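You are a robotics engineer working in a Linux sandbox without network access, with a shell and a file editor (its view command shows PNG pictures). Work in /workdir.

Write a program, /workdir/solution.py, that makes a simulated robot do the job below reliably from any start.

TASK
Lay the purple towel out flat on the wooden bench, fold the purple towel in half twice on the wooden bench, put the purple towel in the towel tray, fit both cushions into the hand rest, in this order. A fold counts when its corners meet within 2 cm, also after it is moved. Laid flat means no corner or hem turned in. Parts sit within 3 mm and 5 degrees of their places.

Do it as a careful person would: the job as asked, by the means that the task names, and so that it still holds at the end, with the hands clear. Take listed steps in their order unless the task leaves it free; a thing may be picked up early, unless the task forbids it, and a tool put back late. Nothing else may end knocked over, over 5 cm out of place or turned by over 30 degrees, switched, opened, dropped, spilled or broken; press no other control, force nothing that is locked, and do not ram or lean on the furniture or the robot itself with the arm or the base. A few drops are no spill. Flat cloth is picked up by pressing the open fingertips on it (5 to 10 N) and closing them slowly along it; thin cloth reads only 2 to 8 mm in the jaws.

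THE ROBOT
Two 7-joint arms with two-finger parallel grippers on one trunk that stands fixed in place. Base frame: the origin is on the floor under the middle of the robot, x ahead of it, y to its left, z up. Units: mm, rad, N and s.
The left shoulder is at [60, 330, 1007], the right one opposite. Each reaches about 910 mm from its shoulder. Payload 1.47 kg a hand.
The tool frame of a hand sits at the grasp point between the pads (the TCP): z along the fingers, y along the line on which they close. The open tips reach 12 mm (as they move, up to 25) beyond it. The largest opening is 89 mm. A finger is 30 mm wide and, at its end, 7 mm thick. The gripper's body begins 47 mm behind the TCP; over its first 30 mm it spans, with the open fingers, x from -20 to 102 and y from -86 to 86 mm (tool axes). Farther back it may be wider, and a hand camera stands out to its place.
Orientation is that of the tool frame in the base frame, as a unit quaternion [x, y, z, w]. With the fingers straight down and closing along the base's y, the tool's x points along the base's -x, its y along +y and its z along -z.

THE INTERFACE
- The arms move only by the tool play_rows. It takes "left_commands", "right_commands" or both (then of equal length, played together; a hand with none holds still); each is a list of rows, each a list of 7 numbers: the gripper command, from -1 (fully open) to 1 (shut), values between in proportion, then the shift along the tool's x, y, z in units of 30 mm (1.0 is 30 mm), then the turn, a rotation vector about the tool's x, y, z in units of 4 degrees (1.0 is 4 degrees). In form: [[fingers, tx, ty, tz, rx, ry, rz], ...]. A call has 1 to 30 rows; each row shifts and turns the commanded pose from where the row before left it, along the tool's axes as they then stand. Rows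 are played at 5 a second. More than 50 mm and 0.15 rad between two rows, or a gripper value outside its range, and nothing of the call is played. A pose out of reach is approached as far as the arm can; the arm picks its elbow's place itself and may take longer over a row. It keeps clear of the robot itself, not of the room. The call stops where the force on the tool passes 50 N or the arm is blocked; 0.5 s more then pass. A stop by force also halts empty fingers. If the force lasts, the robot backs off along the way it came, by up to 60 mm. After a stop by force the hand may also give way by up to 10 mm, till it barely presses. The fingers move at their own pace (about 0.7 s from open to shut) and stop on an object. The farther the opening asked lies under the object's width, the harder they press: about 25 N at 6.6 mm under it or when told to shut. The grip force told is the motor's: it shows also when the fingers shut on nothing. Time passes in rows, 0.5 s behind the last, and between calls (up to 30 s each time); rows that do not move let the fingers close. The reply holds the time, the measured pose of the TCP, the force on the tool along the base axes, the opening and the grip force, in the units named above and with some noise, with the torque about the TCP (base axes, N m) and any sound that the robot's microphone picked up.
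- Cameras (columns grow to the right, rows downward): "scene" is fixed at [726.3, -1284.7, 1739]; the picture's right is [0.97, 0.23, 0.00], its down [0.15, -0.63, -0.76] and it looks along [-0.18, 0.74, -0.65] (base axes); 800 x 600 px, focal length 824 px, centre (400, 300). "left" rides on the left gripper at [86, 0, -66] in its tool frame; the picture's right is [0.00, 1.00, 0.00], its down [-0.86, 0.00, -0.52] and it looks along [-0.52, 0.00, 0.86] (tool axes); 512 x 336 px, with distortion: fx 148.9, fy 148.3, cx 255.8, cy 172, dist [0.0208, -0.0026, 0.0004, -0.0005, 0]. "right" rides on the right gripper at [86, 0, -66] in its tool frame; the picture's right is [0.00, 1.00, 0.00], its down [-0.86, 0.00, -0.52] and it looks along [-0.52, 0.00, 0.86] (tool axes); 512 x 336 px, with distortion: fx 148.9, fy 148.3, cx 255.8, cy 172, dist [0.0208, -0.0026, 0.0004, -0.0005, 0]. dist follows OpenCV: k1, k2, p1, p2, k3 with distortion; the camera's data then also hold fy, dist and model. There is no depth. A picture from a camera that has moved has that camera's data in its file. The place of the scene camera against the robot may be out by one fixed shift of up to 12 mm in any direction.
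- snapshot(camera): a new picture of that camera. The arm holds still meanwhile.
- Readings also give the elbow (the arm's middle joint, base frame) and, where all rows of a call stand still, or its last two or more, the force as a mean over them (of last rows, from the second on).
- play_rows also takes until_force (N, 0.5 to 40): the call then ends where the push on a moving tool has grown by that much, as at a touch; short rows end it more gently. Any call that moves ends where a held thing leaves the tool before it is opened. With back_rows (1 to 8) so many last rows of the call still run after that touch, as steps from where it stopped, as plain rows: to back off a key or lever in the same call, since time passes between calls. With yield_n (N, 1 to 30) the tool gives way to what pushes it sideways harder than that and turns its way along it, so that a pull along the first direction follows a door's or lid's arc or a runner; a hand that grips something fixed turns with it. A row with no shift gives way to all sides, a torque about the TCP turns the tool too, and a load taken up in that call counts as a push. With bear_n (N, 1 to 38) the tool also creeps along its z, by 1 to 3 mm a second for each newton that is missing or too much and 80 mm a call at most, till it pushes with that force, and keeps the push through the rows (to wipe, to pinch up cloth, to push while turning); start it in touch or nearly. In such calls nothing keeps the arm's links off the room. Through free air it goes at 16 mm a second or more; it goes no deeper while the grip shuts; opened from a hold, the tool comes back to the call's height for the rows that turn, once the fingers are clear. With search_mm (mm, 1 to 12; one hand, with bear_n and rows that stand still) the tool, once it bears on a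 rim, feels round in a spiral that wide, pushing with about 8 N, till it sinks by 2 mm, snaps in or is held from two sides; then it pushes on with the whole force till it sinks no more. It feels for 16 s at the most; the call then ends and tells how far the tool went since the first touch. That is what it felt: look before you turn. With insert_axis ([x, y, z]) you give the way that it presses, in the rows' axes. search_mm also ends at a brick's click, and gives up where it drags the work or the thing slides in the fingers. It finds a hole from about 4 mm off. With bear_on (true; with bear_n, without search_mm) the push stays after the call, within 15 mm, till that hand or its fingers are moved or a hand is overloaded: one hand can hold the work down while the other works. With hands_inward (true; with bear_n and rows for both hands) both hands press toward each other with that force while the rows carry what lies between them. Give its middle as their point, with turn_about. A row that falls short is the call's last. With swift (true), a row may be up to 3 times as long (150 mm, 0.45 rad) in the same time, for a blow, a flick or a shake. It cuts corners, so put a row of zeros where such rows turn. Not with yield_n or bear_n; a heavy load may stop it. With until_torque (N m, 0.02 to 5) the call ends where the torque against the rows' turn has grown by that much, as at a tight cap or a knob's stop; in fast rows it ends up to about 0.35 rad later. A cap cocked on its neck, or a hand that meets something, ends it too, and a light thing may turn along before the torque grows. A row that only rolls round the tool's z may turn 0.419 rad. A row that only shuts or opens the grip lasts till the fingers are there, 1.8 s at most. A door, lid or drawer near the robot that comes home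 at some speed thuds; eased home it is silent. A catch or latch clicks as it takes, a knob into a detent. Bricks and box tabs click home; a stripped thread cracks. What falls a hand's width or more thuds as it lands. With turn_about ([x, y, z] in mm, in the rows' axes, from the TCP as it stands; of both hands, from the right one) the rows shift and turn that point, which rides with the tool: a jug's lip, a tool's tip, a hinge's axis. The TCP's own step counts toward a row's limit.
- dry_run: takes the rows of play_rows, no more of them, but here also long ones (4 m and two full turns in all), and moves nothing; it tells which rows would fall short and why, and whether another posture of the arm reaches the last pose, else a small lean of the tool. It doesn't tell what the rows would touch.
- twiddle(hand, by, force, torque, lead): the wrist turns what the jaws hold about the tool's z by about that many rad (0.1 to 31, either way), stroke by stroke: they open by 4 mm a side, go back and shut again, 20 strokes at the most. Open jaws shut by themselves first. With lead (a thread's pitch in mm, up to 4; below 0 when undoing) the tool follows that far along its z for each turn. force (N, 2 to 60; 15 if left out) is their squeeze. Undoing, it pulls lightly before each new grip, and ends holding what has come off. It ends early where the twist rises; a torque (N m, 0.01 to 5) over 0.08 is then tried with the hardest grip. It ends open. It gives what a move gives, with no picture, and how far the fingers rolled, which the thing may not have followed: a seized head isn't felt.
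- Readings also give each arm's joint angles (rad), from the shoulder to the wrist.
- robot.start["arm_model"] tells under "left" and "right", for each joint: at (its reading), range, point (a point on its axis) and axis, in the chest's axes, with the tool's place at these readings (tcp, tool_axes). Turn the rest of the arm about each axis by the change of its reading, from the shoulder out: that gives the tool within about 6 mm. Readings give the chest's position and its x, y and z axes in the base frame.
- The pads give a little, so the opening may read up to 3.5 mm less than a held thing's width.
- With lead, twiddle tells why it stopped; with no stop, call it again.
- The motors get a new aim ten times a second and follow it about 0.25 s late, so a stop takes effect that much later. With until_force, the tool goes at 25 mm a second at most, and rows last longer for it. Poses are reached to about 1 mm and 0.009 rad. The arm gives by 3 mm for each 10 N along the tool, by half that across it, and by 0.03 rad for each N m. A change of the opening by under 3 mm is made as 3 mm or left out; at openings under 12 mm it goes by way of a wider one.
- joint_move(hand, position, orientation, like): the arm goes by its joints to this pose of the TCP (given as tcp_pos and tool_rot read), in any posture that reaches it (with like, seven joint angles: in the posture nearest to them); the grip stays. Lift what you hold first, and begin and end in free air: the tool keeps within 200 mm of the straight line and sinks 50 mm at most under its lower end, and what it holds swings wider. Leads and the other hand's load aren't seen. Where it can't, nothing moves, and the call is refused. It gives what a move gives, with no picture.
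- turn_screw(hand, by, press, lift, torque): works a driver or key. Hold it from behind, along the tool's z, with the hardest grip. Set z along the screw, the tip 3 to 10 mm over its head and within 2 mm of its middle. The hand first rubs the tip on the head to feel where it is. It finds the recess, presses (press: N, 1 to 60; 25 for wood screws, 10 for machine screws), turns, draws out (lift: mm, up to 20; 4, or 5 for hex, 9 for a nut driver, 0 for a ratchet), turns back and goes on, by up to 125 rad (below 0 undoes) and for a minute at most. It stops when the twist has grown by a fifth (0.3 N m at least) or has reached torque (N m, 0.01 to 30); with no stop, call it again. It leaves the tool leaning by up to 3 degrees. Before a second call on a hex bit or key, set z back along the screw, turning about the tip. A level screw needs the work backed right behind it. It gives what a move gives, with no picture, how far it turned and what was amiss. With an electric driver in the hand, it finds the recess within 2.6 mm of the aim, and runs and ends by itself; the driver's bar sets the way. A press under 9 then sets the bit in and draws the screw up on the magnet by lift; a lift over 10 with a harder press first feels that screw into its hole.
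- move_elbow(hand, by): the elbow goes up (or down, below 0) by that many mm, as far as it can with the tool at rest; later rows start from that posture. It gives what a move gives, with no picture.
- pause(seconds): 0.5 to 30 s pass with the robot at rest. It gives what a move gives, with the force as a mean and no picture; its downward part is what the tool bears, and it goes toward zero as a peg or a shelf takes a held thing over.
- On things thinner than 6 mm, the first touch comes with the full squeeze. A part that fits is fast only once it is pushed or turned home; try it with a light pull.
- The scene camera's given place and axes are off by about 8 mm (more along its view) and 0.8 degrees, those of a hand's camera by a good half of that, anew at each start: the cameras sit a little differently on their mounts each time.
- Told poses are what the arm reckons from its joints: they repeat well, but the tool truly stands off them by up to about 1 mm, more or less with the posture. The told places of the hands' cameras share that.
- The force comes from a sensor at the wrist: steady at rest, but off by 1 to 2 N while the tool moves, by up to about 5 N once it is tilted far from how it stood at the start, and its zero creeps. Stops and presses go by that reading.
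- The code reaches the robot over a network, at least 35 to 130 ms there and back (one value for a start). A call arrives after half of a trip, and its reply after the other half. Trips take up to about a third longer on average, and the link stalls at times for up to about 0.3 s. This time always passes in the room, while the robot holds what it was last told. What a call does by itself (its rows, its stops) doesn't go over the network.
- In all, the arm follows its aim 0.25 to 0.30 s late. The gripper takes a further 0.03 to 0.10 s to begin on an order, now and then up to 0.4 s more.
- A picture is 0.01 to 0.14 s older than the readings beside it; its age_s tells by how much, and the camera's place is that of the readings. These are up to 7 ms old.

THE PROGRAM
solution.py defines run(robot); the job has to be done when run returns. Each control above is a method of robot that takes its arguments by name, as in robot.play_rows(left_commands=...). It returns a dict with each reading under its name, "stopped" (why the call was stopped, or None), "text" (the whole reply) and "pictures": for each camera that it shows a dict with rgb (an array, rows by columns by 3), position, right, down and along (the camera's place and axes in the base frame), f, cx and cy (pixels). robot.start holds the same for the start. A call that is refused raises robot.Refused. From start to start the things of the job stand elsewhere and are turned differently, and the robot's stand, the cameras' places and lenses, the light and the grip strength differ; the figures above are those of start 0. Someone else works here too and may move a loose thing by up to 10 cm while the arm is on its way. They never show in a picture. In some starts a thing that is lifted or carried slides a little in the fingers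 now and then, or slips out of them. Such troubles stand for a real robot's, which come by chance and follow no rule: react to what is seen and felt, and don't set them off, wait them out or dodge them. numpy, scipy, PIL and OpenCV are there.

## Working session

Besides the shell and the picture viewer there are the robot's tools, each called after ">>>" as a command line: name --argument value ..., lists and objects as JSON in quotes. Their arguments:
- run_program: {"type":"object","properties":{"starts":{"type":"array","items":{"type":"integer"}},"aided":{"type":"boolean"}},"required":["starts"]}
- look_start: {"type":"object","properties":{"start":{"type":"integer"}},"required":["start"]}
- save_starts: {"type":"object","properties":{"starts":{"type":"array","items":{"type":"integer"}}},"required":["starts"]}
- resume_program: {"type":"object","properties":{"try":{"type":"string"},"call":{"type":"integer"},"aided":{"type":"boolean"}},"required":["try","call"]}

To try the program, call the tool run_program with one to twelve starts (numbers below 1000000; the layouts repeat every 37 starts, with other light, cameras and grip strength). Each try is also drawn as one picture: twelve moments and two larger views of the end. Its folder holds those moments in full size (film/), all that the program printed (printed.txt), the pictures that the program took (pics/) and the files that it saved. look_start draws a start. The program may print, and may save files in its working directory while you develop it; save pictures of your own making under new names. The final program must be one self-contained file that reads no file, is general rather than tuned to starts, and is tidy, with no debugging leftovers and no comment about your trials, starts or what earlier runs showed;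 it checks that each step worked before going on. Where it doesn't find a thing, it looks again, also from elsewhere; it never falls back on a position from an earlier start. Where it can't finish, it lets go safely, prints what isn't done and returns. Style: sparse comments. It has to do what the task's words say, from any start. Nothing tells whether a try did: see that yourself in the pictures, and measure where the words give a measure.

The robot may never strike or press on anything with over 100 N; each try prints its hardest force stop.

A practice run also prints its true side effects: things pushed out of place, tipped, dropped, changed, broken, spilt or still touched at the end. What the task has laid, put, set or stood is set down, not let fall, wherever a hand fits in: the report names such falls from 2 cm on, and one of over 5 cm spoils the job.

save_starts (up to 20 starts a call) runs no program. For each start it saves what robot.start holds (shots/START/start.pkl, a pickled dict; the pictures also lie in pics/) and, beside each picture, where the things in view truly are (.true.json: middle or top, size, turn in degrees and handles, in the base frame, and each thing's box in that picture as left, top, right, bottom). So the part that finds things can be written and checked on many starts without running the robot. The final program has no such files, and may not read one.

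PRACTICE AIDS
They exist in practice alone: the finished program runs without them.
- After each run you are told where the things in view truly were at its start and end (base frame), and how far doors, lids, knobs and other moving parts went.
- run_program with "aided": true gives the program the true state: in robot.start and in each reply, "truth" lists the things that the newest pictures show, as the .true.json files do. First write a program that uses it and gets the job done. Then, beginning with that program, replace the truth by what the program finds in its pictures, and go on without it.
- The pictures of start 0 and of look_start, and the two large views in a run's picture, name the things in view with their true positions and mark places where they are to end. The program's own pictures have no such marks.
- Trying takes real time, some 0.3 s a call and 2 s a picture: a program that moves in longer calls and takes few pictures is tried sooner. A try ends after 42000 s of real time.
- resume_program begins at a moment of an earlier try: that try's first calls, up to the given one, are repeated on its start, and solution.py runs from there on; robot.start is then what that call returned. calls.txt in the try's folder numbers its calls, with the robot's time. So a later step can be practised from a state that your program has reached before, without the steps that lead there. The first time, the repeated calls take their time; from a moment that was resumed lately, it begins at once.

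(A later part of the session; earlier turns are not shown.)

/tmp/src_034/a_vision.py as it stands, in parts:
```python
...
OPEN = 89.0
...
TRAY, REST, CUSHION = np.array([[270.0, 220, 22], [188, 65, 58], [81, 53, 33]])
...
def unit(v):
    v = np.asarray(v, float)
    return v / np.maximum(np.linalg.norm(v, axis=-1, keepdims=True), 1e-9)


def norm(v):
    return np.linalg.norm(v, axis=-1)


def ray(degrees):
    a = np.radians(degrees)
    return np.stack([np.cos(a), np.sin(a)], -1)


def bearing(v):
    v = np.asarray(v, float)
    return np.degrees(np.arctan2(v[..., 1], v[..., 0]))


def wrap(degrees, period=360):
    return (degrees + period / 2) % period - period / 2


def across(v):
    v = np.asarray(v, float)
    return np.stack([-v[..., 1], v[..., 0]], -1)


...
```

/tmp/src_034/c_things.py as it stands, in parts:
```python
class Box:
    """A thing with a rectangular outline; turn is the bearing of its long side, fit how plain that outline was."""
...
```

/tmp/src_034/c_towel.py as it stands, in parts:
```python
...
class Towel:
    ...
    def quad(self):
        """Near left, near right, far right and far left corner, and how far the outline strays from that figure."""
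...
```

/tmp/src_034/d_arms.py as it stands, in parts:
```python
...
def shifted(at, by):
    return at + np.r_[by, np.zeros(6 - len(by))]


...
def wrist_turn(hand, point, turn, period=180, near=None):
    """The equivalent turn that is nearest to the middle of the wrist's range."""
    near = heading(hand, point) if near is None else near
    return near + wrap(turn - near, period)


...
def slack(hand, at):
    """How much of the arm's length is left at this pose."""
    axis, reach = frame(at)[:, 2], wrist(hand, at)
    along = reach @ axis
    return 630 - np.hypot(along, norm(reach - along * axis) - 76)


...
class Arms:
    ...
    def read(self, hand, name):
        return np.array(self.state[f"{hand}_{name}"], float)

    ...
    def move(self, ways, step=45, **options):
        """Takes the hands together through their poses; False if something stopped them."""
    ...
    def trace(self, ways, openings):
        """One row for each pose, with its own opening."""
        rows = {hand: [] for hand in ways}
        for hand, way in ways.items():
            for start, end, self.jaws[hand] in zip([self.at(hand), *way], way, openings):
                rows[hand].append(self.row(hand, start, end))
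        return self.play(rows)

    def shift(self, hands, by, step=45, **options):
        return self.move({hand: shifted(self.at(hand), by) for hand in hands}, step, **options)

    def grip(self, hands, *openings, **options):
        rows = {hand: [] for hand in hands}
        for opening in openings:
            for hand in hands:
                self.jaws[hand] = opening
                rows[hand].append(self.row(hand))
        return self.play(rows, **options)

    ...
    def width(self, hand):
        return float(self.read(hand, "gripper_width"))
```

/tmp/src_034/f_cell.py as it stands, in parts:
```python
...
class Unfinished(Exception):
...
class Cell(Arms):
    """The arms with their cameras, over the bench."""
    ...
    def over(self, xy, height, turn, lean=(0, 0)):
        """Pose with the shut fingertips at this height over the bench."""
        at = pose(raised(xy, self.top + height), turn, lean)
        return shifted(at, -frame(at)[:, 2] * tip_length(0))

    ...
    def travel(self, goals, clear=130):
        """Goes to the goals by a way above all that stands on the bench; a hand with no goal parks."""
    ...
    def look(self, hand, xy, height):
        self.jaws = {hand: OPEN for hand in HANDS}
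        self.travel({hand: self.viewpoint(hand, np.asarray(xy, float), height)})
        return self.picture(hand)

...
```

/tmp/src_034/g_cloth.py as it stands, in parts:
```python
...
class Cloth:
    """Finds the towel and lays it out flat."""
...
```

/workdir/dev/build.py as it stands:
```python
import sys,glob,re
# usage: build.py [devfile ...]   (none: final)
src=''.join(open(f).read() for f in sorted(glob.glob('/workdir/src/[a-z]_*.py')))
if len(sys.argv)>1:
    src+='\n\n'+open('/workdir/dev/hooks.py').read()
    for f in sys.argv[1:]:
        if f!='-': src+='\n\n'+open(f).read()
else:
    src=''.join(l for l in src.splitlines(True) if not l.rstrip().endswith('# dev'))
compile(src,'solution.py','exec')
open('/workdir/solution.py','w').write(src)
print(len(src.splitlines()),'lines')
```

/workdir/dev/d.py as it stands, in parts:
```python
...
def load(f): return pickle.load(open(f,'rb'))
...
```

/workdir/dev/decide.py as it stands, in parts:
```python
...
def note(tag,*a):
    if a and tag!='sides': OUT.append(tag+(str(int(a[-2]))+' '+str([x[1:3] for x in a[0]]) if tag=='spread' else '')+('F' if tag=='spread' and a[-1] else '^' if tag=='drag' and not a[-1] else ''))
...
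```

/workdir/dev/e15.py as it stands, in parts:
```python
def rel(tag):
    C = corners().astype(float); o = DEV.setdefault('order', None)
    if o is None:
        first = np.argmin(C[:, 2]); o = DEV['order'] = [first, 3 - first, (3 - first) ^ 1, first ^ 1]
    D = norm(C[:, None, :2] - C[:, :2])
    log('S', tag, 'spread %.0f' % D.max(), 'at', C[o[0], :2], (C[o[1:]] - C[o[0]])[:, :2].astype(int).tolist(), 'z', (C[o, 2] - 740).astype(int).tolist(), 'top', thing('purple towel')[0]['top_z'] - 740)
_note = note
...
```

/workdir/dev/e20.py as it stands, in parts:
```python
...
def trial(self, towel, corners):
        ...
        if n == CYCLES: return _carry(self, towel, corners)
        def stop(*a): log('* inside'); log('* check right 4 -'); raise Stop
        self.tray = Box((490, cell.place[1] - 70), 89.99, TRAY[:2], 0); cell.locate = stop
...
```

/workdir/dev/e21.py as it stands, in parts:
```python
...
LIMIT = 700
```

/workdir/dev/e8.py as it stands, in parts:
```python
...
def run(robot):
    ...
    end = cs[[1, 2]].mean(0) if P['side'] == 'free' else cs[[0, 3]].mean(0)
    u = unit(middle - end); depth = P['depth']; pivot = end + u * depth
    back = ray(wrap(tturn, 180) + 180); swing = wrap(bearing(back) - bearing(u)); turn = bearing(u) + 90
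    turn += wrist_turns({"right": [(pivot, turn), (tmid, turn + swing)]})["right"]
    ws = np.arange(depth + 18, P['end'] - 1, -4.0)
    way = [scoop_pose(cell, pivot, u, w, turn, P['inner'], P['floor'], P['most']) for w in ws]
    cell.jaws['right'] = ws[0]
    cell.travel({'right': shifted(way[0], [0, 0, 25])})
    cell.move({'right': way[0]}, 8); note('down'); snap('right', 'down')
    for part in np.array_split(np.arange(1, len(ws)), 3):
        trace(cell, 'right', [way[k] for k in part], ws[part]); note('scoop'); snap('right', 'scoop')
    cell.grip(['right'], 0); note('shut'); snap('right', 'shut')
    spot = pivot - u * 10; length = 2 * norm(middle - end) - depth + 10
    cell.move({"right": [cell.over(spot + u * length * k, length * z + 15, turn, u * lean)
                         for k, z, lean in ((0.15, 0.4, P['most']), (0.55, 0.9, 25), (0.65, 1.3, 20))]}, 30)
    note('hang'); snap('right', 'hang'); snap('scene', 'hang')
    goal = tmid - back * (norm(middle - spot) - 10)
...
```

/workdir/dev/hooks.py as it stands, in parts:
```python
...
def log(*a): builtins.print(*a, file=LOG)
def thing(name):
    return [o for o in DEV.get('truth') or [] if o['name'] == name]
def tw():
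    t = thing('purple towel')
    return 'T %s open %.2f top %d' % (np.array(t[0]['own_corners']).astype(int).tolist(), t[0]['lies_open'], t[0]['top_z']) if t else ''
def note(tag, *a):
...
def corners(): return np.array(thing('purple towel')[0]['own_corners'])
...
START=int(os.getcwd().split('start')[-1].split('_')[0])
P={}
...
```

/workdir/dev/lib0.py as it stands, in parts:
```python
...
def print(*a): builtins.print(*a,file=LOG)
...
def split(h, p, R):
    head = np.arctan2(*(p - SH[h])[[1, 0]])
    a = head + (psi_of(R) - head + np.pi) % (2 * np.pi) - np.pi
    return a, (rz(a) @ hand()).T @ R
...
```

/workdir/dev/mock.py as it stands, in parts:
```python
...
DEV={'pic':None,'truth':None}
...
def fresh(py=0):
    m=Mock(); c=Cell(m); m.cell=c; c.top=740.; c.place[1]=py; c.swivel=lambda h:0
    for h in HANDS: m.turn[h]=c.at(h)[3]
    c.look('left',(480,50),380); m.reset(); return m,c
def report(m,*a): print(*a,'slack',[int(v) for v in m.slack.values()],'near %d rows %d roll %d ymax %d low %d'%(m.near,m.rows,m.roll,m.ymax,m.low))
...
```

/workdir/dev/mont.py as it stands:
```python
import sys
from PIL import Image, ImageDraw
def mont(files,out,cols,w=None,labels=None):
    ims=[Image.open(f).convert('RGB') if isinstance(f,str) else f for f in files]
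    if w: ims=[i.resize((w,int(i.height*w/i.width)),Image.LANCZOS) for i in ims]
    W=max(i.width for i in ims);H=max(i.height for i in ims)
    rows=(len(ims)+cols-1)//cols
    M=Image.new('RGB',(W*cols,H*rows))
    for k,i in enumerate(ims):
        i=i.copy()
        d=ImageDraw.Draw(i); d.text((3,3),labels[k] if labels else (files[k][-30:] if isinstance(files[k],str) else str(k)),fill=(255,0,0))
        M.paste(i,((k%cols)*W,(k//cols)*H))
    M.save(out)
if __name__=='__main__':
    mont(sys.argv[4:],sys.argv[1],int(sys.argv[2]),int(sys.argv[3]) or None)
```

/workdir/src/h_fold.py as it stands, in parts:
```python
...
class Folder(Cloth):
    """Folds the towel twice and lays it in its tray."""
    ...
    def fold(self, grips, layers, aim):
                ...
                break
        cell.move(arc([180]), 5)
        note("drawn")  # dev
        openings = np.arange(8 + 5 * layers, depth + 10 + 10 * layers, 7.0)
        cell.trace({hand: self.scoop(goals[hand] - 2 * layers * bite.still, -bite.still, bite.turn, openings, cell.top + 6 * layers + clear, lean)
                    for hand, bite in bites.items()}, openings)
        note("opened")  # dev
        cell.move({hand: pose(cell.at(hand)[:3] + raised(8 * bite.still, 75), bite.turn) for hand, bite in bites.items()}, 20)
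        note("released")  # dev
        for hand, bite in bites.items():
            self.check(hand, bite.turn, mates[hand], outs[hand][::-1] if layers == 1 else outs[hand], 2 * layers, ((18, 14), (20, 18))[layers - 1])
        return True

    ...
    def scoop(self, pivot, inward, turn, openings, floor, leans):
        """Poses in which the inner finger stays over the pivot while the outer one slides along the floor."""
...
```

```bash
cd /workdir; cat > dev/e22.py <<'EOF'
def cycle(self, towel, V):
    cell = self.cell; corners = towel.quad()[0]
    u = unit(corners[1] - corners[0]); inward = -across(u); back = ray(180)
    grab, hang, aside = V['grab'], V['hang'], V['aside']
    pivot = corners[1] - u * (100 - aside) - inward * 61
    swing = wrap(bearing(back) - bearing(inward)); turn = wrist_turn('right', pivot, bearing(inward) + 90)
    while slack('right', cell.over(pivot - 20 * inward, 40, turn, grab * inward)) < 5: grab -= 2
    log('V', V['name'], grab, DEV['nc'])
    openings = np.linspace(OPEN, 28, 11)
    def roll(pivot, inward, turn, floor, pin, final):
        leans = np.degrees(np.arcsin(pin / (openings + 7)))
        first = self.scoop(pivot, inward, turn, openings, floor, leans)
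        edge = pivot - inward * 28 * np.cos(np.radians(leans[-1]))
        more = [self.scoop(edge + inward * o * np.cos(np.radians(l)), inward, turn, [o], floor, l)[0]
                for o, l in [*((28, l) for l in np.linspace(leans[-1], final, 6)[1:]), (20, final)]]
        return np.vstack([first, more]), np.r_[openings, [28] * 5, 20]
    stations, gaps = roll(pivot, inward, turn, cell.top - 1, 13, grab)
    cell.jaws['right'] = OPEN
    cell.travel({'right': shifted(stations[0], [0, 0, 45])}); cell.move({'right': stations[0]}, 9); note('down')
    rep = [2] * 11 + [1] * 6
    cell.trace({'right': np.repeat(stations, rep, 0)}, np.repeat(gaps, rep)); cell.grip(['right'], 0); note('shut')
    if not 10.5 < cell.width('right') < 35: raise Unfinished('scoop')
    goal = np.array([480, cell.place[1] - 70 - aside]); length = V.get('length', 72)
    spot = pivot - inward * 14; high = length + 30 + V.get('more', 0)
    cell.move({'right': [cell.over(spot + inward * b, z, turn, l * inward) for b, z, l in ((14, 60, (grab + hang) / 2), (30, high, hang))]}, 20); note('turned')
    cell.move({'right': cell.over(spot + (0, -120), high, turn + swing - 40, hang * ray(140))}, 25)
    s = np.radians([90, 62, 34, 12]); g = goal - back * V.get('rear', 0)
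    arc = [(length + 5, high, hang), *zip(length * (1 - np.cos(s)), 8 + length * np.sin(s), np.clip(90 - np.degrees(s), hang, grab))]
    arc[0] = (arc[0][0] - length, high, hang) if V.get('fix') else arc[0]
    way = [cell.over(g + back * (length - b if not V.get('fix') and 0 else 0) + back * BEH(b, length, k), z, turn + swing, l * back) for k, (b, z, l) in enumerate(arc)]
    cell.move({'right': way[0]}, 25); note('gate')
    cell.move({'right': way[1:]}, 12); note('over')
    stations, gaps = roll(goal, back, turn + swing, cell.top + 2, 16, max(grab, 30))
    cell.move({'right': stations[-1]}, 10); note('in')
    cell.trace({'right': stations[:1:-1]}, gaps[:1:-1]); note('opened')
    cell.shift(['right'], [0, 0, 70], 20); note('released')
    self.middle = goal + (0, aside); log('* inside'); log('* check right 4 -')
def BEH(b, length, k): return b
def carry(self, towel, corners):
    for n in range(CYCLES):
        DEV['nc'] = n; DEV['carry'] = 1
        cycle(self, towel, VAR[(ORDER.index(START) + n) % len(VAR)])
        towel = self.look(4)
        C = np.array(thing('purple towel')[0]['own_corners'], float)
        if norm(C[:, None, :2] - C[:, :2]).max() > 60: break
    raise Unfinished('cycles')
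Folder.carry = carry
_look = Cloth.look
def timed(self, *a):
    if self.cell.state['time_s'] > LIMIT and not DEV.get('carry'): raise Unfinished('time')
    return _look(self, *a)
Cloth.look = timed
_locate = Cell.locate
Cell.locate = lambda self, f, name, height, hint=None: (Box((450, -480), 0, TRAY[:2], 22), None)
_run = run
def run(robot):
    P.update(strict=1e9)
    try:
        _run(robot)
    except Exception:
        log(traceback.format_exc())
    note('end')
ORDER = [37, 43, 47, 52, 54, 63, 64, 65, 69, 71, 42, 45]; LIMIT = 250; CYCLES = 5
VAR = [dict(name='A', grab=28, hang=28, aside=38), dict(name='C', grab=50, hang=0, aside=38, rear=8, length=80), dict(name='F', grab=28, hang=28, aside=72, more=35),
       dict(name='B', grab=28, hang=0, aside=38), dict(name='D', grab=50, hang=28, aside=38, rear=8, length=80), dict(name='E', grab=50, hang=14, aside=72, rear=8, length=80, more=35)]
EOF
python3 - <<'EOF'
s=open('/workdir/dev/e22.py').read()
a=s.index("    arc[0] = (arc[0][0]"); b=s.index("    cell.move({'right': way[0]}")
s=s[:a]+"    way = [cell.over(g + back * b, z, turn + swing, l * back) for b, z, l in arc]\n"+s[b:]
s=s.replace("def BEH(b, length, k): return b\n","")
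open('/workdir/dev/e22.py','w').write(s)
EOF
cat dev/mock.py | head -60; cat /tmp/m.py | head -40
```

```text
exec(open('/workdir/dev/d.py').read())
np.set_printoptions(precision=0, suppress=True, linewidth=200, legacy='1.25')
DEV={'pic':None,'truth':None}
def keep(*a): pass
close_up=snap=shot=note_towel=keep_pic=keep
class Mock:
    class Refused(Exception): pass
    def __init__(s):
        s.start=load('/workdir/shots/0/start.pkl'); s.st=dict(s.start); s.held=4.0; s.reset(); s.turn={h:0. for h in HANDS}; s.slip=None
    def reset(s): s.slack={h:1e9 for h in HANDS}; s.near=1e9; s.rows=0; s.roll=0; s.ymax=0; s.low=1e9
    def snapshot(s,camera): return {'pictures':{camera:s.start['pictures'][camera]}}
    def joint_move(s,**k): return s.st
    move_elbow=joint_move
    def play_rows(s,**k):
        s.st=dict(s.st,stopped=None); n=max(len(k.get(h+'_commands',[])) for h in HANDS); assert 1<=n<=30
        for i in range(n):
            s.rows+=1; W={}
            for h in HANDS:
                R=Rotation.from_quat(s.st[h+'_tool_rot']); p=np.array(s.st[h+'_tcp_pos'])
                if h+'_commands' in k:
                    r=np.array(k[h+'_commands'][i]); assert norm(r[1:4])*30<=50 and np.radians(norm(r[4:])*4)<=0.15,r
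                    p=p+R.apply(r[1:4]*30); R=R*Rotation.from_rotvec(r[4:]*4,degrees=True)
                    s.st[h+'_tcp_pos']=p; s.st[h+'_tool_rot']=R.as_quat()
                    s.st[h+'_gripper_width']=max((1-r[0])/2*89,0 if s.slip==h and p[2]>900 else s.held)
                M=R.as_matrix(); s.turn[h]+=wrap(bearing(M[:2,0])-s.turn[h]); roll=s.turn[h]-heading(h,p)
                s.st[h+'_joint angles']=[0,0,0,0,0,0,np.radians(roll)*SIDE[h]]; s.roll=max(s.roll,abs(roll))
                s.slack[h]=min(s.slack[h],slack(h,s.cell.at(h))); slack(h,s.cell.at(h))<5 and print(h,s.cell.at(h)); W[h]=np.array([p,p-100*M[:,2],p-247*M[:,2],p+M@LENS])
                s.low=min(s.low,min((p+M@[a*15,b*(s.st[h+'_gripper_width']/2+7),tip_length(s.st[h+'_gripper_width'])])[2] for a in (-1,1) for b in (-1,1)))
            s.near=min(s.near,norm(W['left'][:,None]-W['right']).min()); s.ymax=max(s.ymax,W['left'][2,1])
        return s.st
def fresh(py=0):
    m=Mock(); c=Cell(m); m.cell=c; c.top=740.; c.place[1]=py; c.swivel=lambda h:0
    for h in HANDS: m.turn[h]=c.at(h)[3]
    c.look('left',(480,50),380); m.reset(); return m,c
def report(m,*a): print(*a,'slack',[int(v) for v in m.slack.values()],'near %d rows %d roll %d ymax %d low %d'%(m.near,m.rows,m.roll,m.ymax,m.low))
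if __name__=='__main__':
  for f in sys.argv[1:]:
    p,t,mm=load(f); tw=towel_in(View(p,mm),745)
    for py,slip in ((0,None),(110,None),(0,'left'),(0,'right')):
        m,c=fresh(py); k=Folder(c); k.heaped=f.endswith('01.pkl'); m.slip=slip
        k.open_up(tw); report(m,f[5:],py,slip,k.spreads)
  for py in (0,110):
    m,c=fresh(py); k=Folder(c); C=np.array([[425,200],[425,-200],[705,-200],[705,200.]])+(0,py)
    k.fold_forward(C); report(m,'fold1'); m.reset(); C[2:,0]=565; k.fold_across(C); report(m,'fold2'); C[[0,3],1]=py
    for mid in ((378,-354),(506,-558),(378,-558),(506,-354)):
        m.reset(); m.held=15; k.carry(C,Box(mid,8,TRAY[:2],22)); report(m,'carry',mid)
__name__='x'
exec(open('/workdir/dev/mock.py').read())
DEV['calls']=0
for f in sorted(glob.glob('/workdir/runs/027_start3/v0*.pkl')):
    p,t,mm=load(f); w=towel_in(View(p,mm),750)
    if w.shaped(*SHAPES[1]) is not None: tw=w
Folder.look=lambda s,*a: tw
Cell.locate=lambda s,f,n,h,hint=None: (Box(hint,8,TRAY[:2],22),None)
for (py,dx),depth in zip(((35,0),(20,25),(110,0)),(62,71,62)):
    P.update(aside=30,over=10,strict=1e9,depth=depth,skew=6)
    m,c=fresh(py); k=Folder(c); C=np.array([[425,200],[425,-200],[705,-200],[705,200.]])+(dx,py)
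    def t(f,*a):
        try: print(f(*a),end=' ')
        except Spoilt: print('spoilt',end=' ')
    stagger_in=lambda *a: np.zeros(2)
    t(k.fold_forward,tw,C); report(m,'fold1'); m.reset(); C[2:,0]=565+dx; m.held=10; t(k.fold_across,tw,C); report(m,'fold2'); C[[0,3],1]=py
    for mid in ((378,-354),(506,-558),(378,-558)):
        m.reset(); m.held=15; k.tray=Box(mid,8,TRAY[:2],22); t(k.carry,tw,C); report(m,'carry')
        m.reset(); k.check('right',125,np.array(mid)+(-100,70.),np.array([[-1,0],[0,1.]]),4,19); report(m,'check'); print(c.at('right'))
    m.reset(); c.withdraw(); report(m,'withdraw')
```

```bash
cd /workdir; cat > /tmp/m2.py <<'EOF'
__name__='x'
exec(open('/workdir/dev/mock.py').read())
DEV['calls']=0; DEV['nc']=0; log=print; START=37
def run(r): pass
exec(open('/workdir/dev/e22.py').read())
class T:
    def quad(s): return np.array([[440,60],[432,-140],[572,-146],[580,54.]]),0
for V in VAR:
    m,c=fresh(50); k=Folder(c); m.held=15; cycle(k,T(),V); report(m,V['name'])
EOF
python3 /tmp/m2.py | grep -v '^\*'; python3 dev/build.py dev/e22.py
```

```text
V A 28 0
A slack [117, 64] near 353 rows 104 roll 60 ymax 205 low 738
V C 42 0
C slack [117, 9] near 343 rows 105 roll 60 ymax 205 low 738
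V F 28 0
F slack [117, 77] near 358 rows 108 roll 63 ymax 205 low 738
V B 28 0
B slack [117, 64] near 347 rows 103 roll 60 ymax 205 low 738
V D 42 0
D slack [117, 9] near 347 rows 105 roll 60 ymax 205 low 738
V E 44 0
E slack [117, 13] near 350 rows 109 roll 63 ymax 205 low 738
1559 lines
```

>>> run_program --starts '[37,43,47,52,54,63,64,65,69,71,42,45]' --aided true

```text
start 37: the program ran to its end; ended at 270 s after 135 calls; force stops 0; side effects: none; picture: runs/037_start37/film.png
truly, at the start (base frame, mm): purple towel middle [491.0, 141.0, 762.0], its own corners [[407.0, 194.0, 743.0], [494.0, 86.0, 743.0], [607.0, 109.0, 743.0], [438.0, 219.0, 755.0]], 26% lying open; wooden bench top [730.0, -145.0, 740.0], turned 90.0 degrees; mani tray top [500.0, -501.0, 744.0], turned -94.0 degrees; hand rest middle [845.0, -401.0, 769.0], turned -79.0 degrees; cushion middle [708.0, -434.0, 756.0], turned -70.0 degrees; cushion middle [711.0, -568.0, 756.0], turned -34.0 degrees
truly, at the end (base frame, mm): purple towel middle [474.0, -40.0, 761.0], its own corners [[453.0, -137.0, 744.0], [436.0, -118.0, 753.0], [389.0, -116.0, 744.0], [450.0, -125.0, 763.0]], 22% lying open; wooden bench top [730.0, -145.0, 740.0], turned 90.0 degrees; mani tray top [500.0, -501.0, 744.0], turned -94.0 degrees; hand rest middle [845.0, -401.0, 769.0], turned -79.0 degrees; cushion middle [708.0, -434.0, 756.0], turned -70.0 degrees; cushion middle [711.0, -568.0, 756.0], turned -34.0 degrees; towel tray middle [500.0, -501.0, 751.0], turned -94.0 degrees
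Stopped (cycles): the towel is not folded twice and in its tray, and the cushions are not both in the hand rest.

start 43: the program ran to its end; ended at 282 s after 147 calls; force stops 0; side effects: none; picture: runs/037_start43/film.png
truly, at the start (base frame, mm): purple towel middle [505.0, 283.0, 761.0], its own corners [[424.0, 347.0, 743.0], [492.0, 228.0, 743.0], [610.0, 223.0, 743.0], [519.0, 432.0, 743.0]], 29% lying open; wooden bench top [730.0, -95.0, 740.0], turned 90.0 degrees; mani tray top [505.0, -473.0, 744.0], turned -92.0 degrees; hand rest middle [846.0, -408.0, 769.0], turned 37.0 degrees; cushion middle [692.0, -368.0, 756.0], turned -80.0 degrees; cushion middle [693.0, -515.0, 756.0], turned -84.0 degrees; towel tray middle [505.0, -473.0, 751.0], turned -92.0 degrees
truly, at the end (base frame, mm): purple towel middle [464.0, -58.0, 760.0], its own corners [[420.0, -149.0, 748.0], [421.0, -139.0, 743.0], [453.0, -135.0, 743.0], [417.0, -120.0, 757.0]], 22% lying open; wooden bench top [730.0, -95.0, 740.0], turned 90.0 degrees; mani tray top [505.0, -473.0, 744.0], turned -92.0 degrees; hand rest middle [846.0, -408.0, 769.0], turned 37.0 degrees; cushion middle [692.0, -368.0, 756.0], turned -80.0 degrees; cushion middle [693.0, -515.0, 756.0], turned -84.0 degrees; towel tray middle [505.0, -473.0, 751.0], turned -92.0 degrees
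Stopped (scoop): the towel is not folded twice and in its tray, and the cushions are not both in the hand rest.

start 47: the program ran to its end; ended at 247 s after 136 calls; force stops 0; side effects: none; picture: runs/037_start47/film.png
truly, at the start (base frame, mm): purple towel middle [433.0, 198.0, 763.0], its own corners [[351.0, 258.0, 743.0], [432.0, 145.0, 743.0], [546.0, 176.0, 746.0], [390.0, 278.0, 750.0]], 25% lying open; wooden bench top [680.0, -145.0, 740.0], turned 90.0 degrees; mani tray top [466.0, -504.0, 744.0], turned -90.0 degrees; hand rest middle [757.0, -530.0, 769.0], turned -100.0 degrees; cushion middle [653.0, -440.0, 756.0], turned -87.0 degrees; cushion middle [656.0, -569.0, 756.0], turned -87.0 degrees; towel tray middle [466.0, -504.0, 751.0], turned -90.0 degrees
truly, at the end (base frame, mm): purple towel middle [460.0, -70.0, 763.0], its own corners [[422.0, -155.0, 754.0], [427.0, -146.0, 748.0], [425.0, -142.0, 743.0], [412.0, -141.0, 760.0]], 18% lying open; wooden bench top [680.0, -145.0, 740.0], turned 90.0 degrees; mani tray top [466.0, -504.0, 744.0], turned -90.0 degrees; hand rest middle [757.0, -530.0, 769.0], turned -100.0 degrees; cushion middle [653.0, -440.0, 756.0], turned -87.0 degrees; cushion middle [656.0, -569.0, 756.0], turned -87.0 degrees; towel tray middle [466.0, -504.0, 751.0], turned -90.0 degrees
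Stopped (scoop): the towel is not folded twice and in its tray, and the cushions are not both in the hand rest.

start 52: the program ran to its end; ended at 363 s after 174 calls; force stops 0; side effects: none; picture: runs/037_start52/film.png
truly, at the start (base frame, mm): purple towel middle [414.0, 284.0, 762.0], its own corners [[361.0, 370.0, 743.0], [388.0, 232.0, 743.0], [500.0, 198.0, 743.0], [403.0, 375.0, 752.0]], 25% lying open; wooden bench top [630.0, -145.0, 740.0], turned 90.0 degrees; mani tray top [387.0, -527.0, 744.0], turned -91.0 degrees; hand rest middle [746.0, -396.0, 769.0], turned 129.0 degrees; cushion middle [586.0, -427.0, 756.0], turned -103.0 degrees; cushion middle [630.0, -599.0, 756.0], turned -65.0 degrees; towel tray middle [387.0, -527.0, 751.0], turned -91.0 degrees
truly, at the end (base frame, mm): purple towel middle [481.0, -60.0, 759.0], its own corners [[452.0, -153.0, 748.0], [441.0, -132.0, 754.0], [393.0, -146.0, 749.0], [456.0, -142.0, 759.0]], 25% lying open; wooden bench top [630.0, -145.0, 740.0], turned 90.0 degrees; mani tray top [387.0, -527.0, 744.0], turned -91.0 degrees; hand rest middle [746.0, -396.0, 769.0], turned 129.0 degrees; cushion middle [586.0, -427.0, 756.0], turned -103.0 degrees; cushion middle [630.0, -599.0, 756.0], turned -65.0 degrees; towel tray middle [387.0, -527.0, 751.0], turned -91.0 degrees
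Stopped (scoop): the towel is not folded twice and in its tray, and the cushions are not both in the hand rest.

start 54: the program ran to its end; ended at 281 s after 145 calls; force stops 0; side effects: none; picture: runs/037_start54/film.png
truly, at the start (base frame, mm): purple towel middle [458.0, 207.0, 762.0], its own corners [[377.0, 268.0, 743.0], [456.0, 155.0, 743.0], [568.0, 192.0, 743.0], [422.0, 286.0, 756.0]], 25% lying open; wooden bench top [630.0, -145.0, 740.0], turned 90.0 degrees; mani tray top [407.0, -512.0, 744.0], turned -95.0 degrees; hand rest middle [740.0, -446.0, 769.0], turned -137.0 degrees; cushion middle [595.0, -430.0, 756.0], turned -90.0 degrees; cushion middle [595.0, -550.0, 756.0], turned -90.0 degrees; towel tray middle [407.0, -512.0, 751.0], turned -95.0 degrees
truly, at the end (base frame, mm): purple towel middle [468.0, -65.0, 764.0], its own corners [[432.0, -152.0, 745.0], [431.0, -139.0, 744.0], [412.0, -125.0, 743.0], [430.0, -130.0, 759.0]], 18% lying open; wooden bench top [630.0, -145.0, 740.0], turned 90.0 degrees; mani tray top [407.0, -512.0, 744.0], turned -95.0 degrees; hand rest middle [740.0, -446.0, 769.0], turned -137.0 degrees; cushion middle [595.0, -430.0, 756.0], turned -90.0 degrees; cushion middle [595.0, -550.0, 756.0], turned -90.0 degrees; towel tray middle [407.0, -512.0, 751.0], turned -95.0 degrees
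Stopped (scoop): the towel is not folded twice and in its tray, and the cushions are not both in the hand rest.

start 63: the program ran to its end; ended at 255 s after 131 calls; force stops 0; side effects: none; picture: runs/037_start63/film.png
truly, at the start (base frame, mm): purple towel middle [491.0, 193.0, 762.0], its own corners [[408.0, 249.0, 743.0], [491.0, 139.0, 743.0], [605.0, 165.0, 744.0], [443.0, 268.0, 759.0]], 25% lying open; wooden bench top [680.0, -145.0, 740.0], turned 90.0 degrees; mani tray top [452.0, -517.0, 744.0], turned -91.0 degrees; hand rest middle [769.0, -447.0, 769.0], turned -94.0 degrees; cushion middle [644.0, -380.0, 756.0], turned 89.0 degrees; cushion middle [664.0, -575.0, 756.0], turned -77.0 degrees; towel tray middle [452.0, -517.0, 751.0], turned -91.0 degrees
truly, at the end (base frame, mm): purple towel middle [470.0, -74.0, 763.0], its own corners [[421.0, -155.0, 755.0], [419.0, -145.0, 749.0], [409.0, -138.0, 743.0], [411.0, -142.0, 760.0]], 19% lying open; wooden bench top [680.0, -145.0, 740.0], turned 90.0 degrees; mani tray top [452.0, -517.0, 744.0], turned -91.0 degrees; hand rest middle [769.0, -447.0, 769.0], turned -94.0 degrees; cushion middle [644.0, -380.0, 756.0], turned 89.0 degrees; cushion middle [664.0, -575.0, 756.0], turned -77.0 degrees; towel tray middle [452.0, -517.0, 751.0], turned -91.0 degrees
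Stopped (scoop): the towel is not folded twice and in its tray, and the cushions are not both in the hand rest.

start 64: the program ran to its end; ended at 329 s after 160 calls; force stops 0; side effects: none; picture: runs/037_start64/film.png
truly, at the start (base frame, mm): purple towel middle [401.0, 227.0, 762.0], its own corners [[353.0, 313.0, 743.0], [374.0, 174.0, 743.0], [492.0, 150.0, 747.0], [394.0, 318.0, 756.0]], 26% lying open; wooden bench top [630.0, -145.0, 740.0], turned 90.0 degrees; mani tray top [410.0, -501.0, 744.0], turned -90.0 degrees; hand rest middle [700.0, -429.0, 769.0], turned -88.0 degrees; cushion middle [609.0, -419.0, 756.0], turned -82.0 degrees; cushion middle [602.0, -587.0, 756.0], turned -77.0 degrees; towel tray middle [410.0, -501.0, 751.0], turned -90.0 degrees
truly, at the end (base frame, mm): purple towel middle [473.0, -65.0, 763.0], its own corners [[418.0, -141.0, 748.0], [418.0, -126.0, 746.0], [423.0, -131.0, 743.0], [412.0, -120.0, 759.0]], 19% lying open; wooden bench top [630.0, -145.0, 740.0], turned 90.0 degrees; mani tray top [410.0, -501.0, 744.0], turned -90.0 degrees; hand rest middle [700.0, -429.0, 769.0], turned -88.0 degrees; cushion middle [609.0, -419.0, 756.0], turned -82.0 degrees; cushion middle [602.0, -587.0, 756.0], turned -77.0 degrees; towel tray middle [410.0, -501.0, 751.0], turned -90.0 degrees
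Stopped (scoop): the towel is not folded twice and in its tray, and the cushions are not both in the hand rest.

start 65: the program ran to its end; ended at 342 s after 170 calls; force stops 0; side effects: none; picture: runs/037_start65/film.png
truly, at the start (base frame, mm): purple towel middle [476.0, 199.0, 762.0], its own corners [[392.0, 253.0, 743.0], [479.0, 146.0, 743.0], [592.0, 173.0, 744.0], [424.0, 276.0, 750.0]], 25% lying open; wooden bench top [630.0, -145.0, 740.0], turned 90.0 degrees; mani tray top [378.0, -513.0, 744.0], turned -93.0 degrees; hand rest middle [742.0, -401.0, 769.0], turned -107.0 degrees; cushion middle [599.0, -429.0, 756.0], turned -105.0 degrees; cushion middle [610.0, -576.0, 756.0], turned -52.0 degrees
truly, at the end (base frame, mm): purple towel middle [478.0, -66.0, 763.0], its own corners [[420.0, -121.0, 743.0], [412.0, -117.0, 766.0], [416.0, -135.0, 754.0], [418.0, -118.0, 748.0]], 19% lying open; wooden bench top [630.0, -145.0, 740.0], turned 90.0 degrees; mani tray top [378.0, -513.0, 744.0], turned -93.0 degrees; hand rest middle [742.0, -401.0, 769.0], turned -107.0 degrees; cushion middle [599.0, -429.0, 756.0], turned -105.0 degrees; cushion middle [610.0, -576.0, 756.0], turned -52.0 degrees; towel tray middle [378.0, -513.0, 751.0], turned -93.0 degrees
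Stopped (scoop): the towel is not folded twice and in its tray, and the cushions are not both in the hand rest.

start 69: the program ran to its end; ended at 250 s after 128 calls; force stops 0; side effects: none; picture: runs/037_start69/film.png
truly, at the start (base frame, mm): purple towel middle [445.0, 223.0, 763.0], its own corners [[393.0, 311.0, 743.0], [418.0, 172.0, 743.0], [539.0, 158.0, 746.0], [437.0, 313.0, 751.0]], 25% lying open; wooden bench top [630.0, -145.0, 740.0], turned 90.0 degrees; mani tray top [400.0, -490.0, 744.0], turned -90.0 degrees; hand rest middle [736.0, -522.0, 769.0], turned -9.0 degrees; cushion middle [603.0, -383.0, 756.0], turned 60.0 degrees; cushion middle [588.0, -552.0, 756.0], turned -93.0 degrees; towel tray middle [400.0, -490.0, 751.0], turned -90.0 degrees
truly, at the end (base frame, mm): purple towel middle [473.0, -73.0, 763.0], its own corners [[427.0, -150.0, 753.0], [429.0, -141.0, 748.0], [422.0, -140.0, 743.0], [420.0, -136.0, 758.0]], 19% lying open; wooden bench top [630.0, -145.0, 740.0], turned 90.0 degrees; mani tray top [400.0, -490.0, 744.0], turned -90.0 degrees; hand rest middle [736.0, -522.0, 769.0], turned -9.0 degrees; cushion middle [603.0, -383.0, 756.0], turned 60.0 degrees; cushion middle [588.0, -552.0, 756.0], turned -93.0 degrees; towel tray middle [400.0, -490.0, 751.0], turned -90.0 degrees
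Stopped (scoop): the towel is not folded twice and in its tray, and the cushions are not both in the hand rest.

start 71: the program ran to its end; ended at 331 s after 161 calls; force stops 0; side effects: none; picture: runs/037_start71/film.png
truly, at the start (base frame, mm): purple towel middle [449.0, 349.0, 762.0], its own corners [[384.0, 421.0, 743.0], [432.0, 295.0, 743.0], [554.0, 284.0, 746.0], [462.0, 498.0, 743.0]], 28% lying open; wooden bench top [730.0, 5.0, 740.0], turned 90.0 degrees; mani tray top [485.0, -363.0, 744.0], turned -87.0 degrees; hand rest middle [838.0, -241.0, 769.0], turned 43.0 degrees; cushion middle [681.0, -250.0, 756.0], turned -109.0 degrees; cushion middle [713.0, -420.0, 756.0], turned -83.0 degrees; towel tray middle [485.0, -363.0, 751.0], turned -87.0 degrees
truly, at the end (base frame, mm): purple towel middle [483.0, -41.0, 764.0], its own corners [[454.0, -120.0, 744.0], [445.0, -103.0, 746.0], [430.0, -99.0, 743.0], [443.0, -100.0, 762.0]], 19% lying open; wooden bench top [730.0, 5.0, 740.0], turned 90.0 degrees; mani tray top [485.0, -363.0, 744.0], turned -87.0 degrees; hand rest middle [895.0, -284.0, 769.0], turned 39.0 degrees; cushion middle [681.0, -250.0, 756.0], turned -109.0 degrees; cushion middle [713.0, -420.0, 756.0], turned -83.0 degrees; towel tray middle [485.0, -363.0, 751.0], turned -87.0 degrees
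Stopped (scoop): the towel is not folded twice and in its tray, and the cushions are not both in the hand rest.

start 42: the program ran to its end; ended at 373 s after 188 calls; force stops 0; side effects: none; picture: runs/037_start42/film.png
truly, at the start (base frame, mm): purple towel middle [466.0, 211.0, 763.0], its own corners [[390.0, 277.0, 743.0], [458.0, 157.0, 743.0], [575.0, 159.0, 743.0], [430.0, 295.0, 751.0]], 25% lying open; wooden bench top [630.0, -95.0, 740.0], turned 90.0 degrees; mani tray top [399.0, -451.0, 744.0], turned -93.0 degrees; hand rest middle [722.0, -516.0, 769.0], turned 95.0 degrees; cushion middle [617.0, -421.0, 756.0], turned -72.0 degrees; cushion middle [602.0, -539.0, 756.0], turned 31.0 degrees; towel tray middle [399.0, -451.0, 751.0], turned -93.0 degrees
truly, at the end (base frame, mm): purple towel middle [467.0, -58.0, 762.0], its own corners [[422.0, -142.0, 749.0], [420.0, -126.0, 749.0], [430.0, -141.0, 744.0], [438.0, -140.0, 764.0]], 19% lying open; wooden bench top [630.0, -95.0, 740.0], turned 90.0 degrees; mani tray top [399.0, -451.0, 744.0], turned -93.0 degrees; hand rest middle [722.0, -516.0, 769.0], turned 95.0 degrees; cushion middle [617.0, -421.0, 756.0], turned -72.0 degrees; cushion middle [602.0, -539.0, 756.0], turned 31.0 degrees; towel tray middle [399.0, -451.0, 751.0], turned -93.0 degrees
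Stopped (cycles): the towel is not folded twice and in its tray, and the cushions are not both in the hand rest.

start 45: the program ran to its end; ended at 250 s after 131 calls; force stops 0; side effects: none; picture: runs/037_start45/film.png
truly, at the start (base frame, mm): purple towel middle [506.0, 202.0, 762.0], its own corners [[414.0, 247.0, 743.0], [509.0, 147.0, 743.0], [621.0, 186.0, 745.0], [474.0, 353.0, 744.0]], 28% lying open; wooden bench top [680.0, -95.0, 740.0], turned 90.0 degrees; mani tray top [450.0, -440.0, 744.0], turned -90.0 degrees; hand rest middle [756.0, -482.0, 769.0], turned 88.0 degrees; cushion middle [650.0, -383.0, 756.0], turned 55.0 degrees; cushion middle [648.0, -523.0, 756.0], turned 79.0 degrees; towel tray middle [450.0, -440.0, 751.0], turned -90.0 degrees
truly, at the end (base frame, mm): purple towel middle [457.0, -66.0, 763.0], its own corners [[405.0, -147.0, 751.0], [411.0, -136.0, 747.0], [403.0, -129.0, 743.0], [413.0, -133.0, 763.0]], 19% lying open; wooden bench top [680.0, -95.0, 740.0], turned 90.0 degrees; mani tray top [450.0, -440.0, 744.0], turned -90.0 degrees; hand rest middle [756.0, -482.0, 769.0], turned 88.0 degrees; cushion middle [650.0, -383.0, 756.0], turned 55.0 degrees; cushion middle [648.0, -523.0, 756.0], turned 79.0 degrees; towel tray middle [450.0, -440.0, 751.0], turned -90.0 degrees
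Stopped (scoop): the towel is not folded twice and in its tray, and the cushions are not both in the hand rest.
```

```bash
cd /workdir; python3 dev/ca.py 037 | sed -E 's/ +/ /g'; grep -h -B1 -A1 '\] shut' runs/037_start45/log.txt | tail -8 | cut -c1-150
```

```text
37 A 28 0 | 13 8, -3 13, -3 1, -8 | 17 6, -8 11, -9 -1,-17 | 45 -28,-24 -11,-38 -25,-37 | - 17.6 15.9 14.0
37 C 50 1 | 45 -26,-26 -8,-39 -22,-39 | 57 -18,-43 1,-55 -14,-55 | 67 0,-47 19,-65 7,-61 | - 15.9 15.9 15.7
42 D 50 0 | 19 10, -4 19, -3 5, -3 | 18 10, -3 18, -1 7, -7 | 13 7, -5 13, 1 2, -3 | - 14.8 14.8 14.4
42 E 48 1 | 13 7, -5 13, 0 2, -3 | 16 7, -7 13, -4 2,-15 | 10 -6, -8 2, -3 -5, -9 | - 14.4 13.6 13.2
42 A 28 2 | 10 -6, -8 2, -3 -5, -9 | 11 -5, -9 2, -3 -4,-10 | 13 2, -0 10, 5 6, -8 | - 18.0 16.0 15.6
42 C 50 3 | 13 2, 0 9, 6 7, -7 | 19 1, -3 8, 3 5,-16 | 24 -5, 16 1, 24 4, 8 | - 15.6 14.4 13.2
42 F 28 4 | 24 -3, 16 4, 24 5, 8 | 22 -2, 15 6, 21 6, 1 | 23 -17, 7 -1, 8 1, -8 | - 14.4 14.0 13.2
43 C 48 0 | 11 3, 0 6, 3 -4, -1 | 14 4, 1 7, 4 -6, -1 | 12 2, 3 7, 3 -5, 1 | - 16.9 15.5 15.1
43 F 28 1 | 12 2, 3 7, 3 -5, 1 | 13 2, 1 7, 0 -4, -7 | 40 7, 33 18, 33 -8, 39 | - 17.3 15.8 15.1
43 B 28 2 | 40 -5,-33 -16, 5 10, 1 | 35 -1,-31 -16, 1 10, 1 38.2
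45 E 50 0 | 14 6, 0 12, 7 2, -2 | 22 7, -2 14, 5 1,-13 | 18 6, -8 15, -2 2,-14 | - 15.6 14.8 14.3
45 A 28 1 | 18 6, -8 15, -2 2,-14 | 16 7, -8 15, -2 5,-15 44.7
47 F 28 0 | 20 5, 0 10, 7 -9, 2 | 14 5, -1 12, 5 -1, -1 | 16 1, -2 11, 4 -4, 10 | - 14.5 13.5 13.5
47 B 28 1 | 16 1, -2 11, 4 -4, 10 | 13 2, -3 9, 1 -3, 5 43.2
52 B 28 0 | 14 2, -1 7, -2 -2,-13 | 19 2, -3 6, -4 -4,-19 | 56 -26, 49 -12, 40 -26, 27 | - 18.5 16.1 13.9
52 D 46 1 | 56 -29, 48 -14, 39 -27, 26 | 55 -31, 45 -18, 38 -37, 27 | 39 3, 39 14, 29 0, 17 | - 19.2 18.0 16.8
52 E 48 2 | 39 -9, 38 4, 32 -5, 16 | 25 3, 25 15, 19 5, 4 | 41 -7,-16 9,-29 -5,-41 | - 18.5 17.5 15.1
52 A 28 3 | 41 -14,-12 -8, 29 -16, 13 | 64 -16, -5 -10, 59 -20, 12 40.1
54 D 46 0 | 12 6, 1 11, 1 0, -3 | 15 6, 1 11, 1 -3, -5 | 18 2, -3 8, -1 -10, -2 | - 16.8 16.3 15.6
54 E 48 1 | 18 2, -3 8, -1 -10, -2 | 20 2, -5 10, -6 -7,-16 | 37 16,-19 27,-26 10,-21 | - 13.6 12.9 12.4
54 A 28 2 | 37 -17, 5 -27, 26 -11, 7 | 33 -21, 1 -25, 21 -10, 2 48.1
63 E 50 0 | 10 2, -3 5, -4 -4, 1 | 12 2, -6 7,-10 -4, -7 | 19 4,-10 14,-13 0, -6 | - 14.0 13.6 13.2
63 A 28 1 | 19 4,-10 13,-14 0, -6 | 21 7,-11 16,-13 2, -8 40.8
64 A 28 0 | 12 3, -1 9, 4 -1, -2 | 14 3, -1 8, 4 -5, -0 | 17 -0, 1 8, 8 -9, 8 | - 16.5 15.6 15.3
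64 C 48 1 | 17 -0, 1 8, 8 -9, 8 | 18 -0, 1 7, 7 -11, 6 | 33 5, 25 14, 29 -4, 30 | - 15.6 14.7 14.7
64 F 28 2 | 33 -6,-25 -9, 5 9, 4 | 29 -7,-24 -6, 1 12, -2 | 21 3, -3 -6, 5 14, -1 | - 15.6 14.7 14.1
64 B 28 3 | 20 -3, 3 11, 3 -9, 7 | 19 -5, 3 8, 2 -11, 3 40.5
65 C 42 0 | 14 -2, 1 11, 1 -3, -0 | 17 -2, 1 14, 1 -3, -0 | 34 6, 24 26, 22 9, 21 | - 14.4 13.7 13.7
65 F 28 1 | 34 4, 24 24, 24 7, 22 | 34 7, 24 26, 22 11, 17 | 17 -2, 0 14, 0 -2, 4 | - 16.3 15.2 15.2
65 B 28 2 | 17 -2, -0 14, 3 -3, 4 | 18 -3, -1 15, 2 -1, -1 43.3
69 F 28 0 | 12 2, 0 10, 4 -2, 5 | 11 2, -1 11, 1 -0, -2 | 15 0,-10 9, -8 -5, -3 | - 16.0 15.2 15.2
69 B 28 1 | 15 0,-10 9, -8 -5, -3 | 14 1, -8 8, -7 -6, -6 43.2
71 B 28 0 | 11 4, -4 8, 0 -3, -2 | 15 3, -3 7, 1 -8, -1 | 16 -2, 3 5, 6 -11, 5 | - 15.2 14.1 13.7
71 D 42 1 | 16 -2, 3 5, 6 -11, 5 | 17 -3, -0 4, 3 -13, 1 | 19 -9, 0 5, -3 -14, -1 | - 14.1 13.7 13.3
71 E 46 2 | 19 -9, -0 5, -3 -14, -1 | 23 -7, -5 11,-19 -8,-12 | 37 3,-18 22,-30 3,-16 | - 13.3 12.6 11.8
71 A 28 3 | 37 3,-18 21,-30 3,-17 | 36 6,-17 25,-26 2,-17 48.1
--
       T [[413, -154, 754], [420, -148, 749], [420, -142, 743], [424, -146, 768]] open 0.28 top 773
[109] shut t=203.4 wall=1902 r [ 515.2 -128.3  768.2   90.1  -49.8    0.2] sw1 F[-1.4  1.7  6.8] w15.6 g28
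       T [[417, -160, 754], [424, -153, 748], [422, -146, 743], [435, -147, 769]] open 0.24 top 790
--
       T [[408, -140, 748], [412, -132, 745], [403, -126, 743], [422, -128, 773]] open 0.19 top 795
[126] shut t=240.8 wall=2478 r [505.2 -75.5 772.9  92.4 -26.5  -1. ] sw1 F[-1.  -0.9 24.6] w44.7 g19
       T [[427, -138, 748], [433, -130, 745], [425, -123, 743], [440, -128, 768]] open 0.16 top 797
```

```bash
cd /workdir; cat > /tmp/v12.py <<'EOF'
exec(open('/workdir/dev/d.py').read())
import re
ims=[];labs=[]
for d in sorted(glob.glob('/workdir/runs/%s_start*'%sys.argv[1])):
    L=open(d+'/log.txt').read().split('\n'); ev=[]; V=None
    for l in L:
        if l.startswith('V '): V=l
        m=re.match(r'\[\d+\] (\w+) t=([\d.]+).* r \[([^\]]*)\]',l)
        if m and V: ev.append((float(m.group(2)),m.group(1),V,np.array(m.group(3).split(),float)))
    cam=load('/workdir/shots/%d/start.pkl'%(int(d.split('start')[1])%37))['pictures']['scene']
    for f in sorted(glob.glob(d+'/film/*.png')):
        t=float(re.search(r'_(\d+)s',f).group(1)); nx=[e for e in ev if e[0]>t-0.6]
        if nx and nx[0][1] in('turned','gate','over','in','shut','opened') :
            p=nx[0][3][:3]-(20,0,20)-cam['position']; u=cam['f']*(p@cam['right'])/(p@cam['along'])+400; v=cam['f']*(p@cam['down'])/(p@cam['along'])+300
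            ims.append(Image.open(f).convert('RGB').crop((u-75,v-65,u+75,v+55))); labs.append('%s %s %s %.1f'%(d[-2:],nx[0][2],nx[0][1],t-nx[0][0]))
print(len(ims)); mont(ims[:20],'/workdir/view/a.png',5,320,labs)
EOF
python3 /tmp/v12.py 037
```

```text
19
```

View /workdir/view/a.png

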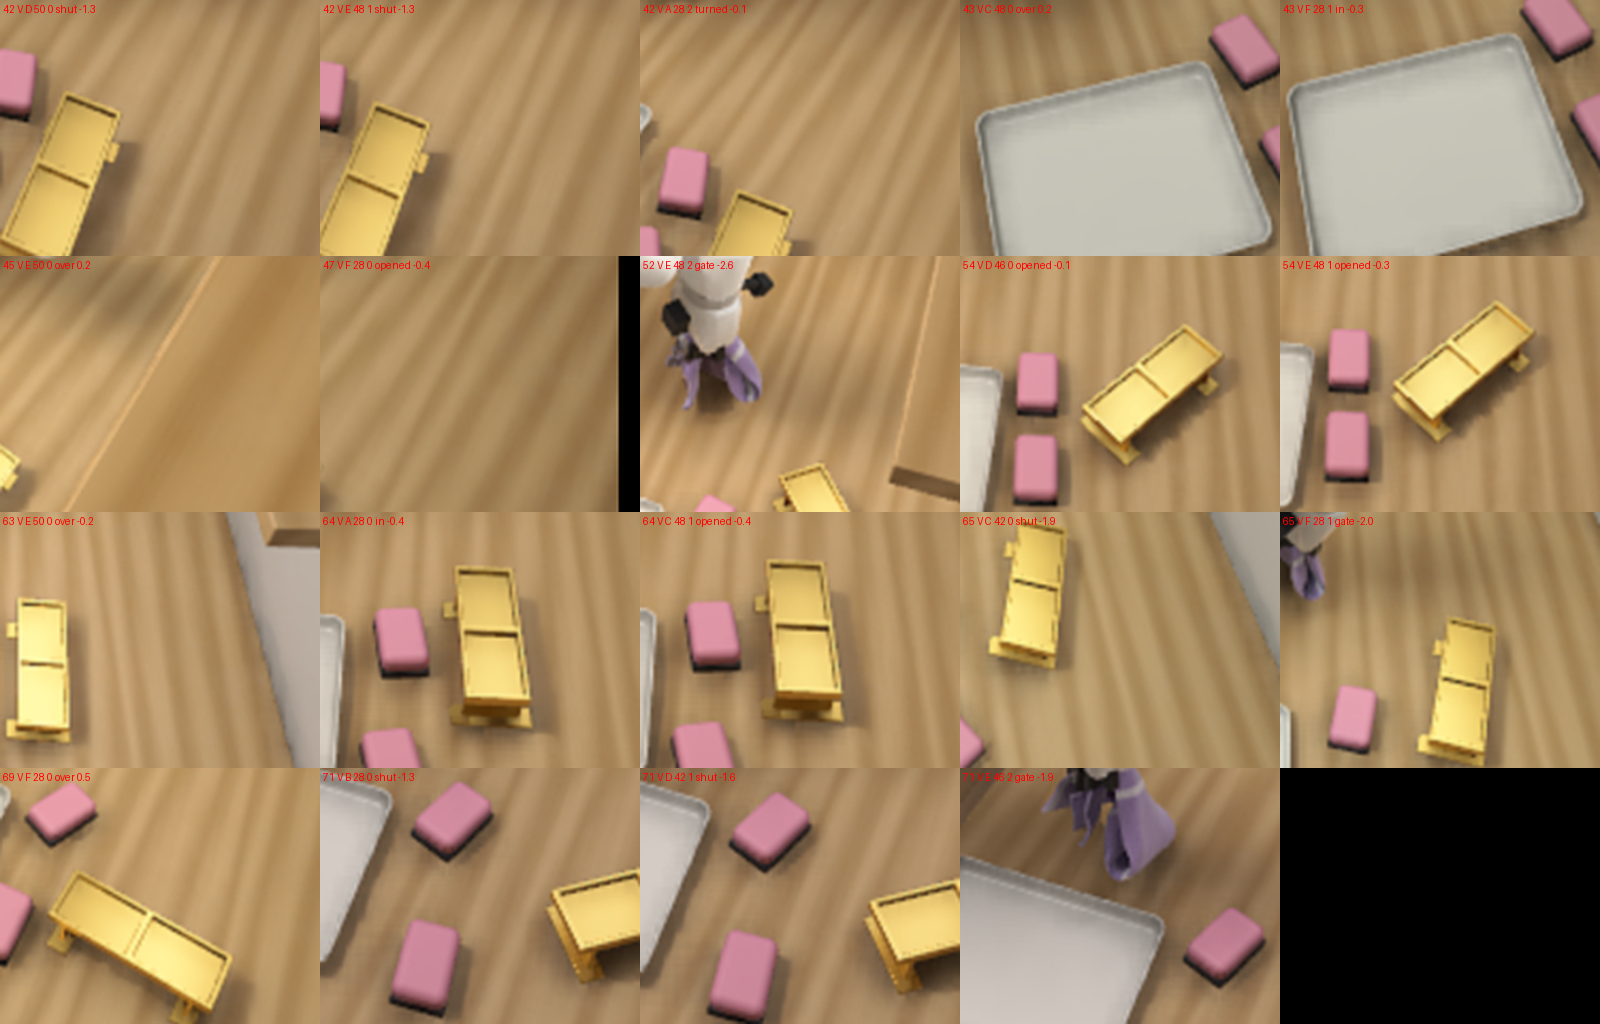

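```bash
cd /workdir; python3 - <<'EOF'
s=open('/tmp/v12.py').read()
a=s.index("            p=nx[0][3]"); b=s.index("            ims.append")
s=s[:a]+"            I=np.array(Image.open(f).convert('RGB')).astype(int); m=(I[...,2]>I[...,1]+18)&(I[...,2]>I[...,0]+5); v,u=np.median(np.argwhere(m),0)\n"+s[b:]
s=s.replace("(u-75,v-65,u+75,v+55)","(u-60,v-55,u+60,v+41)")
open('/tmp/v12.py','w').write(s)
EOF
python3 /tmp/v12.py 037
```

```text
19
```

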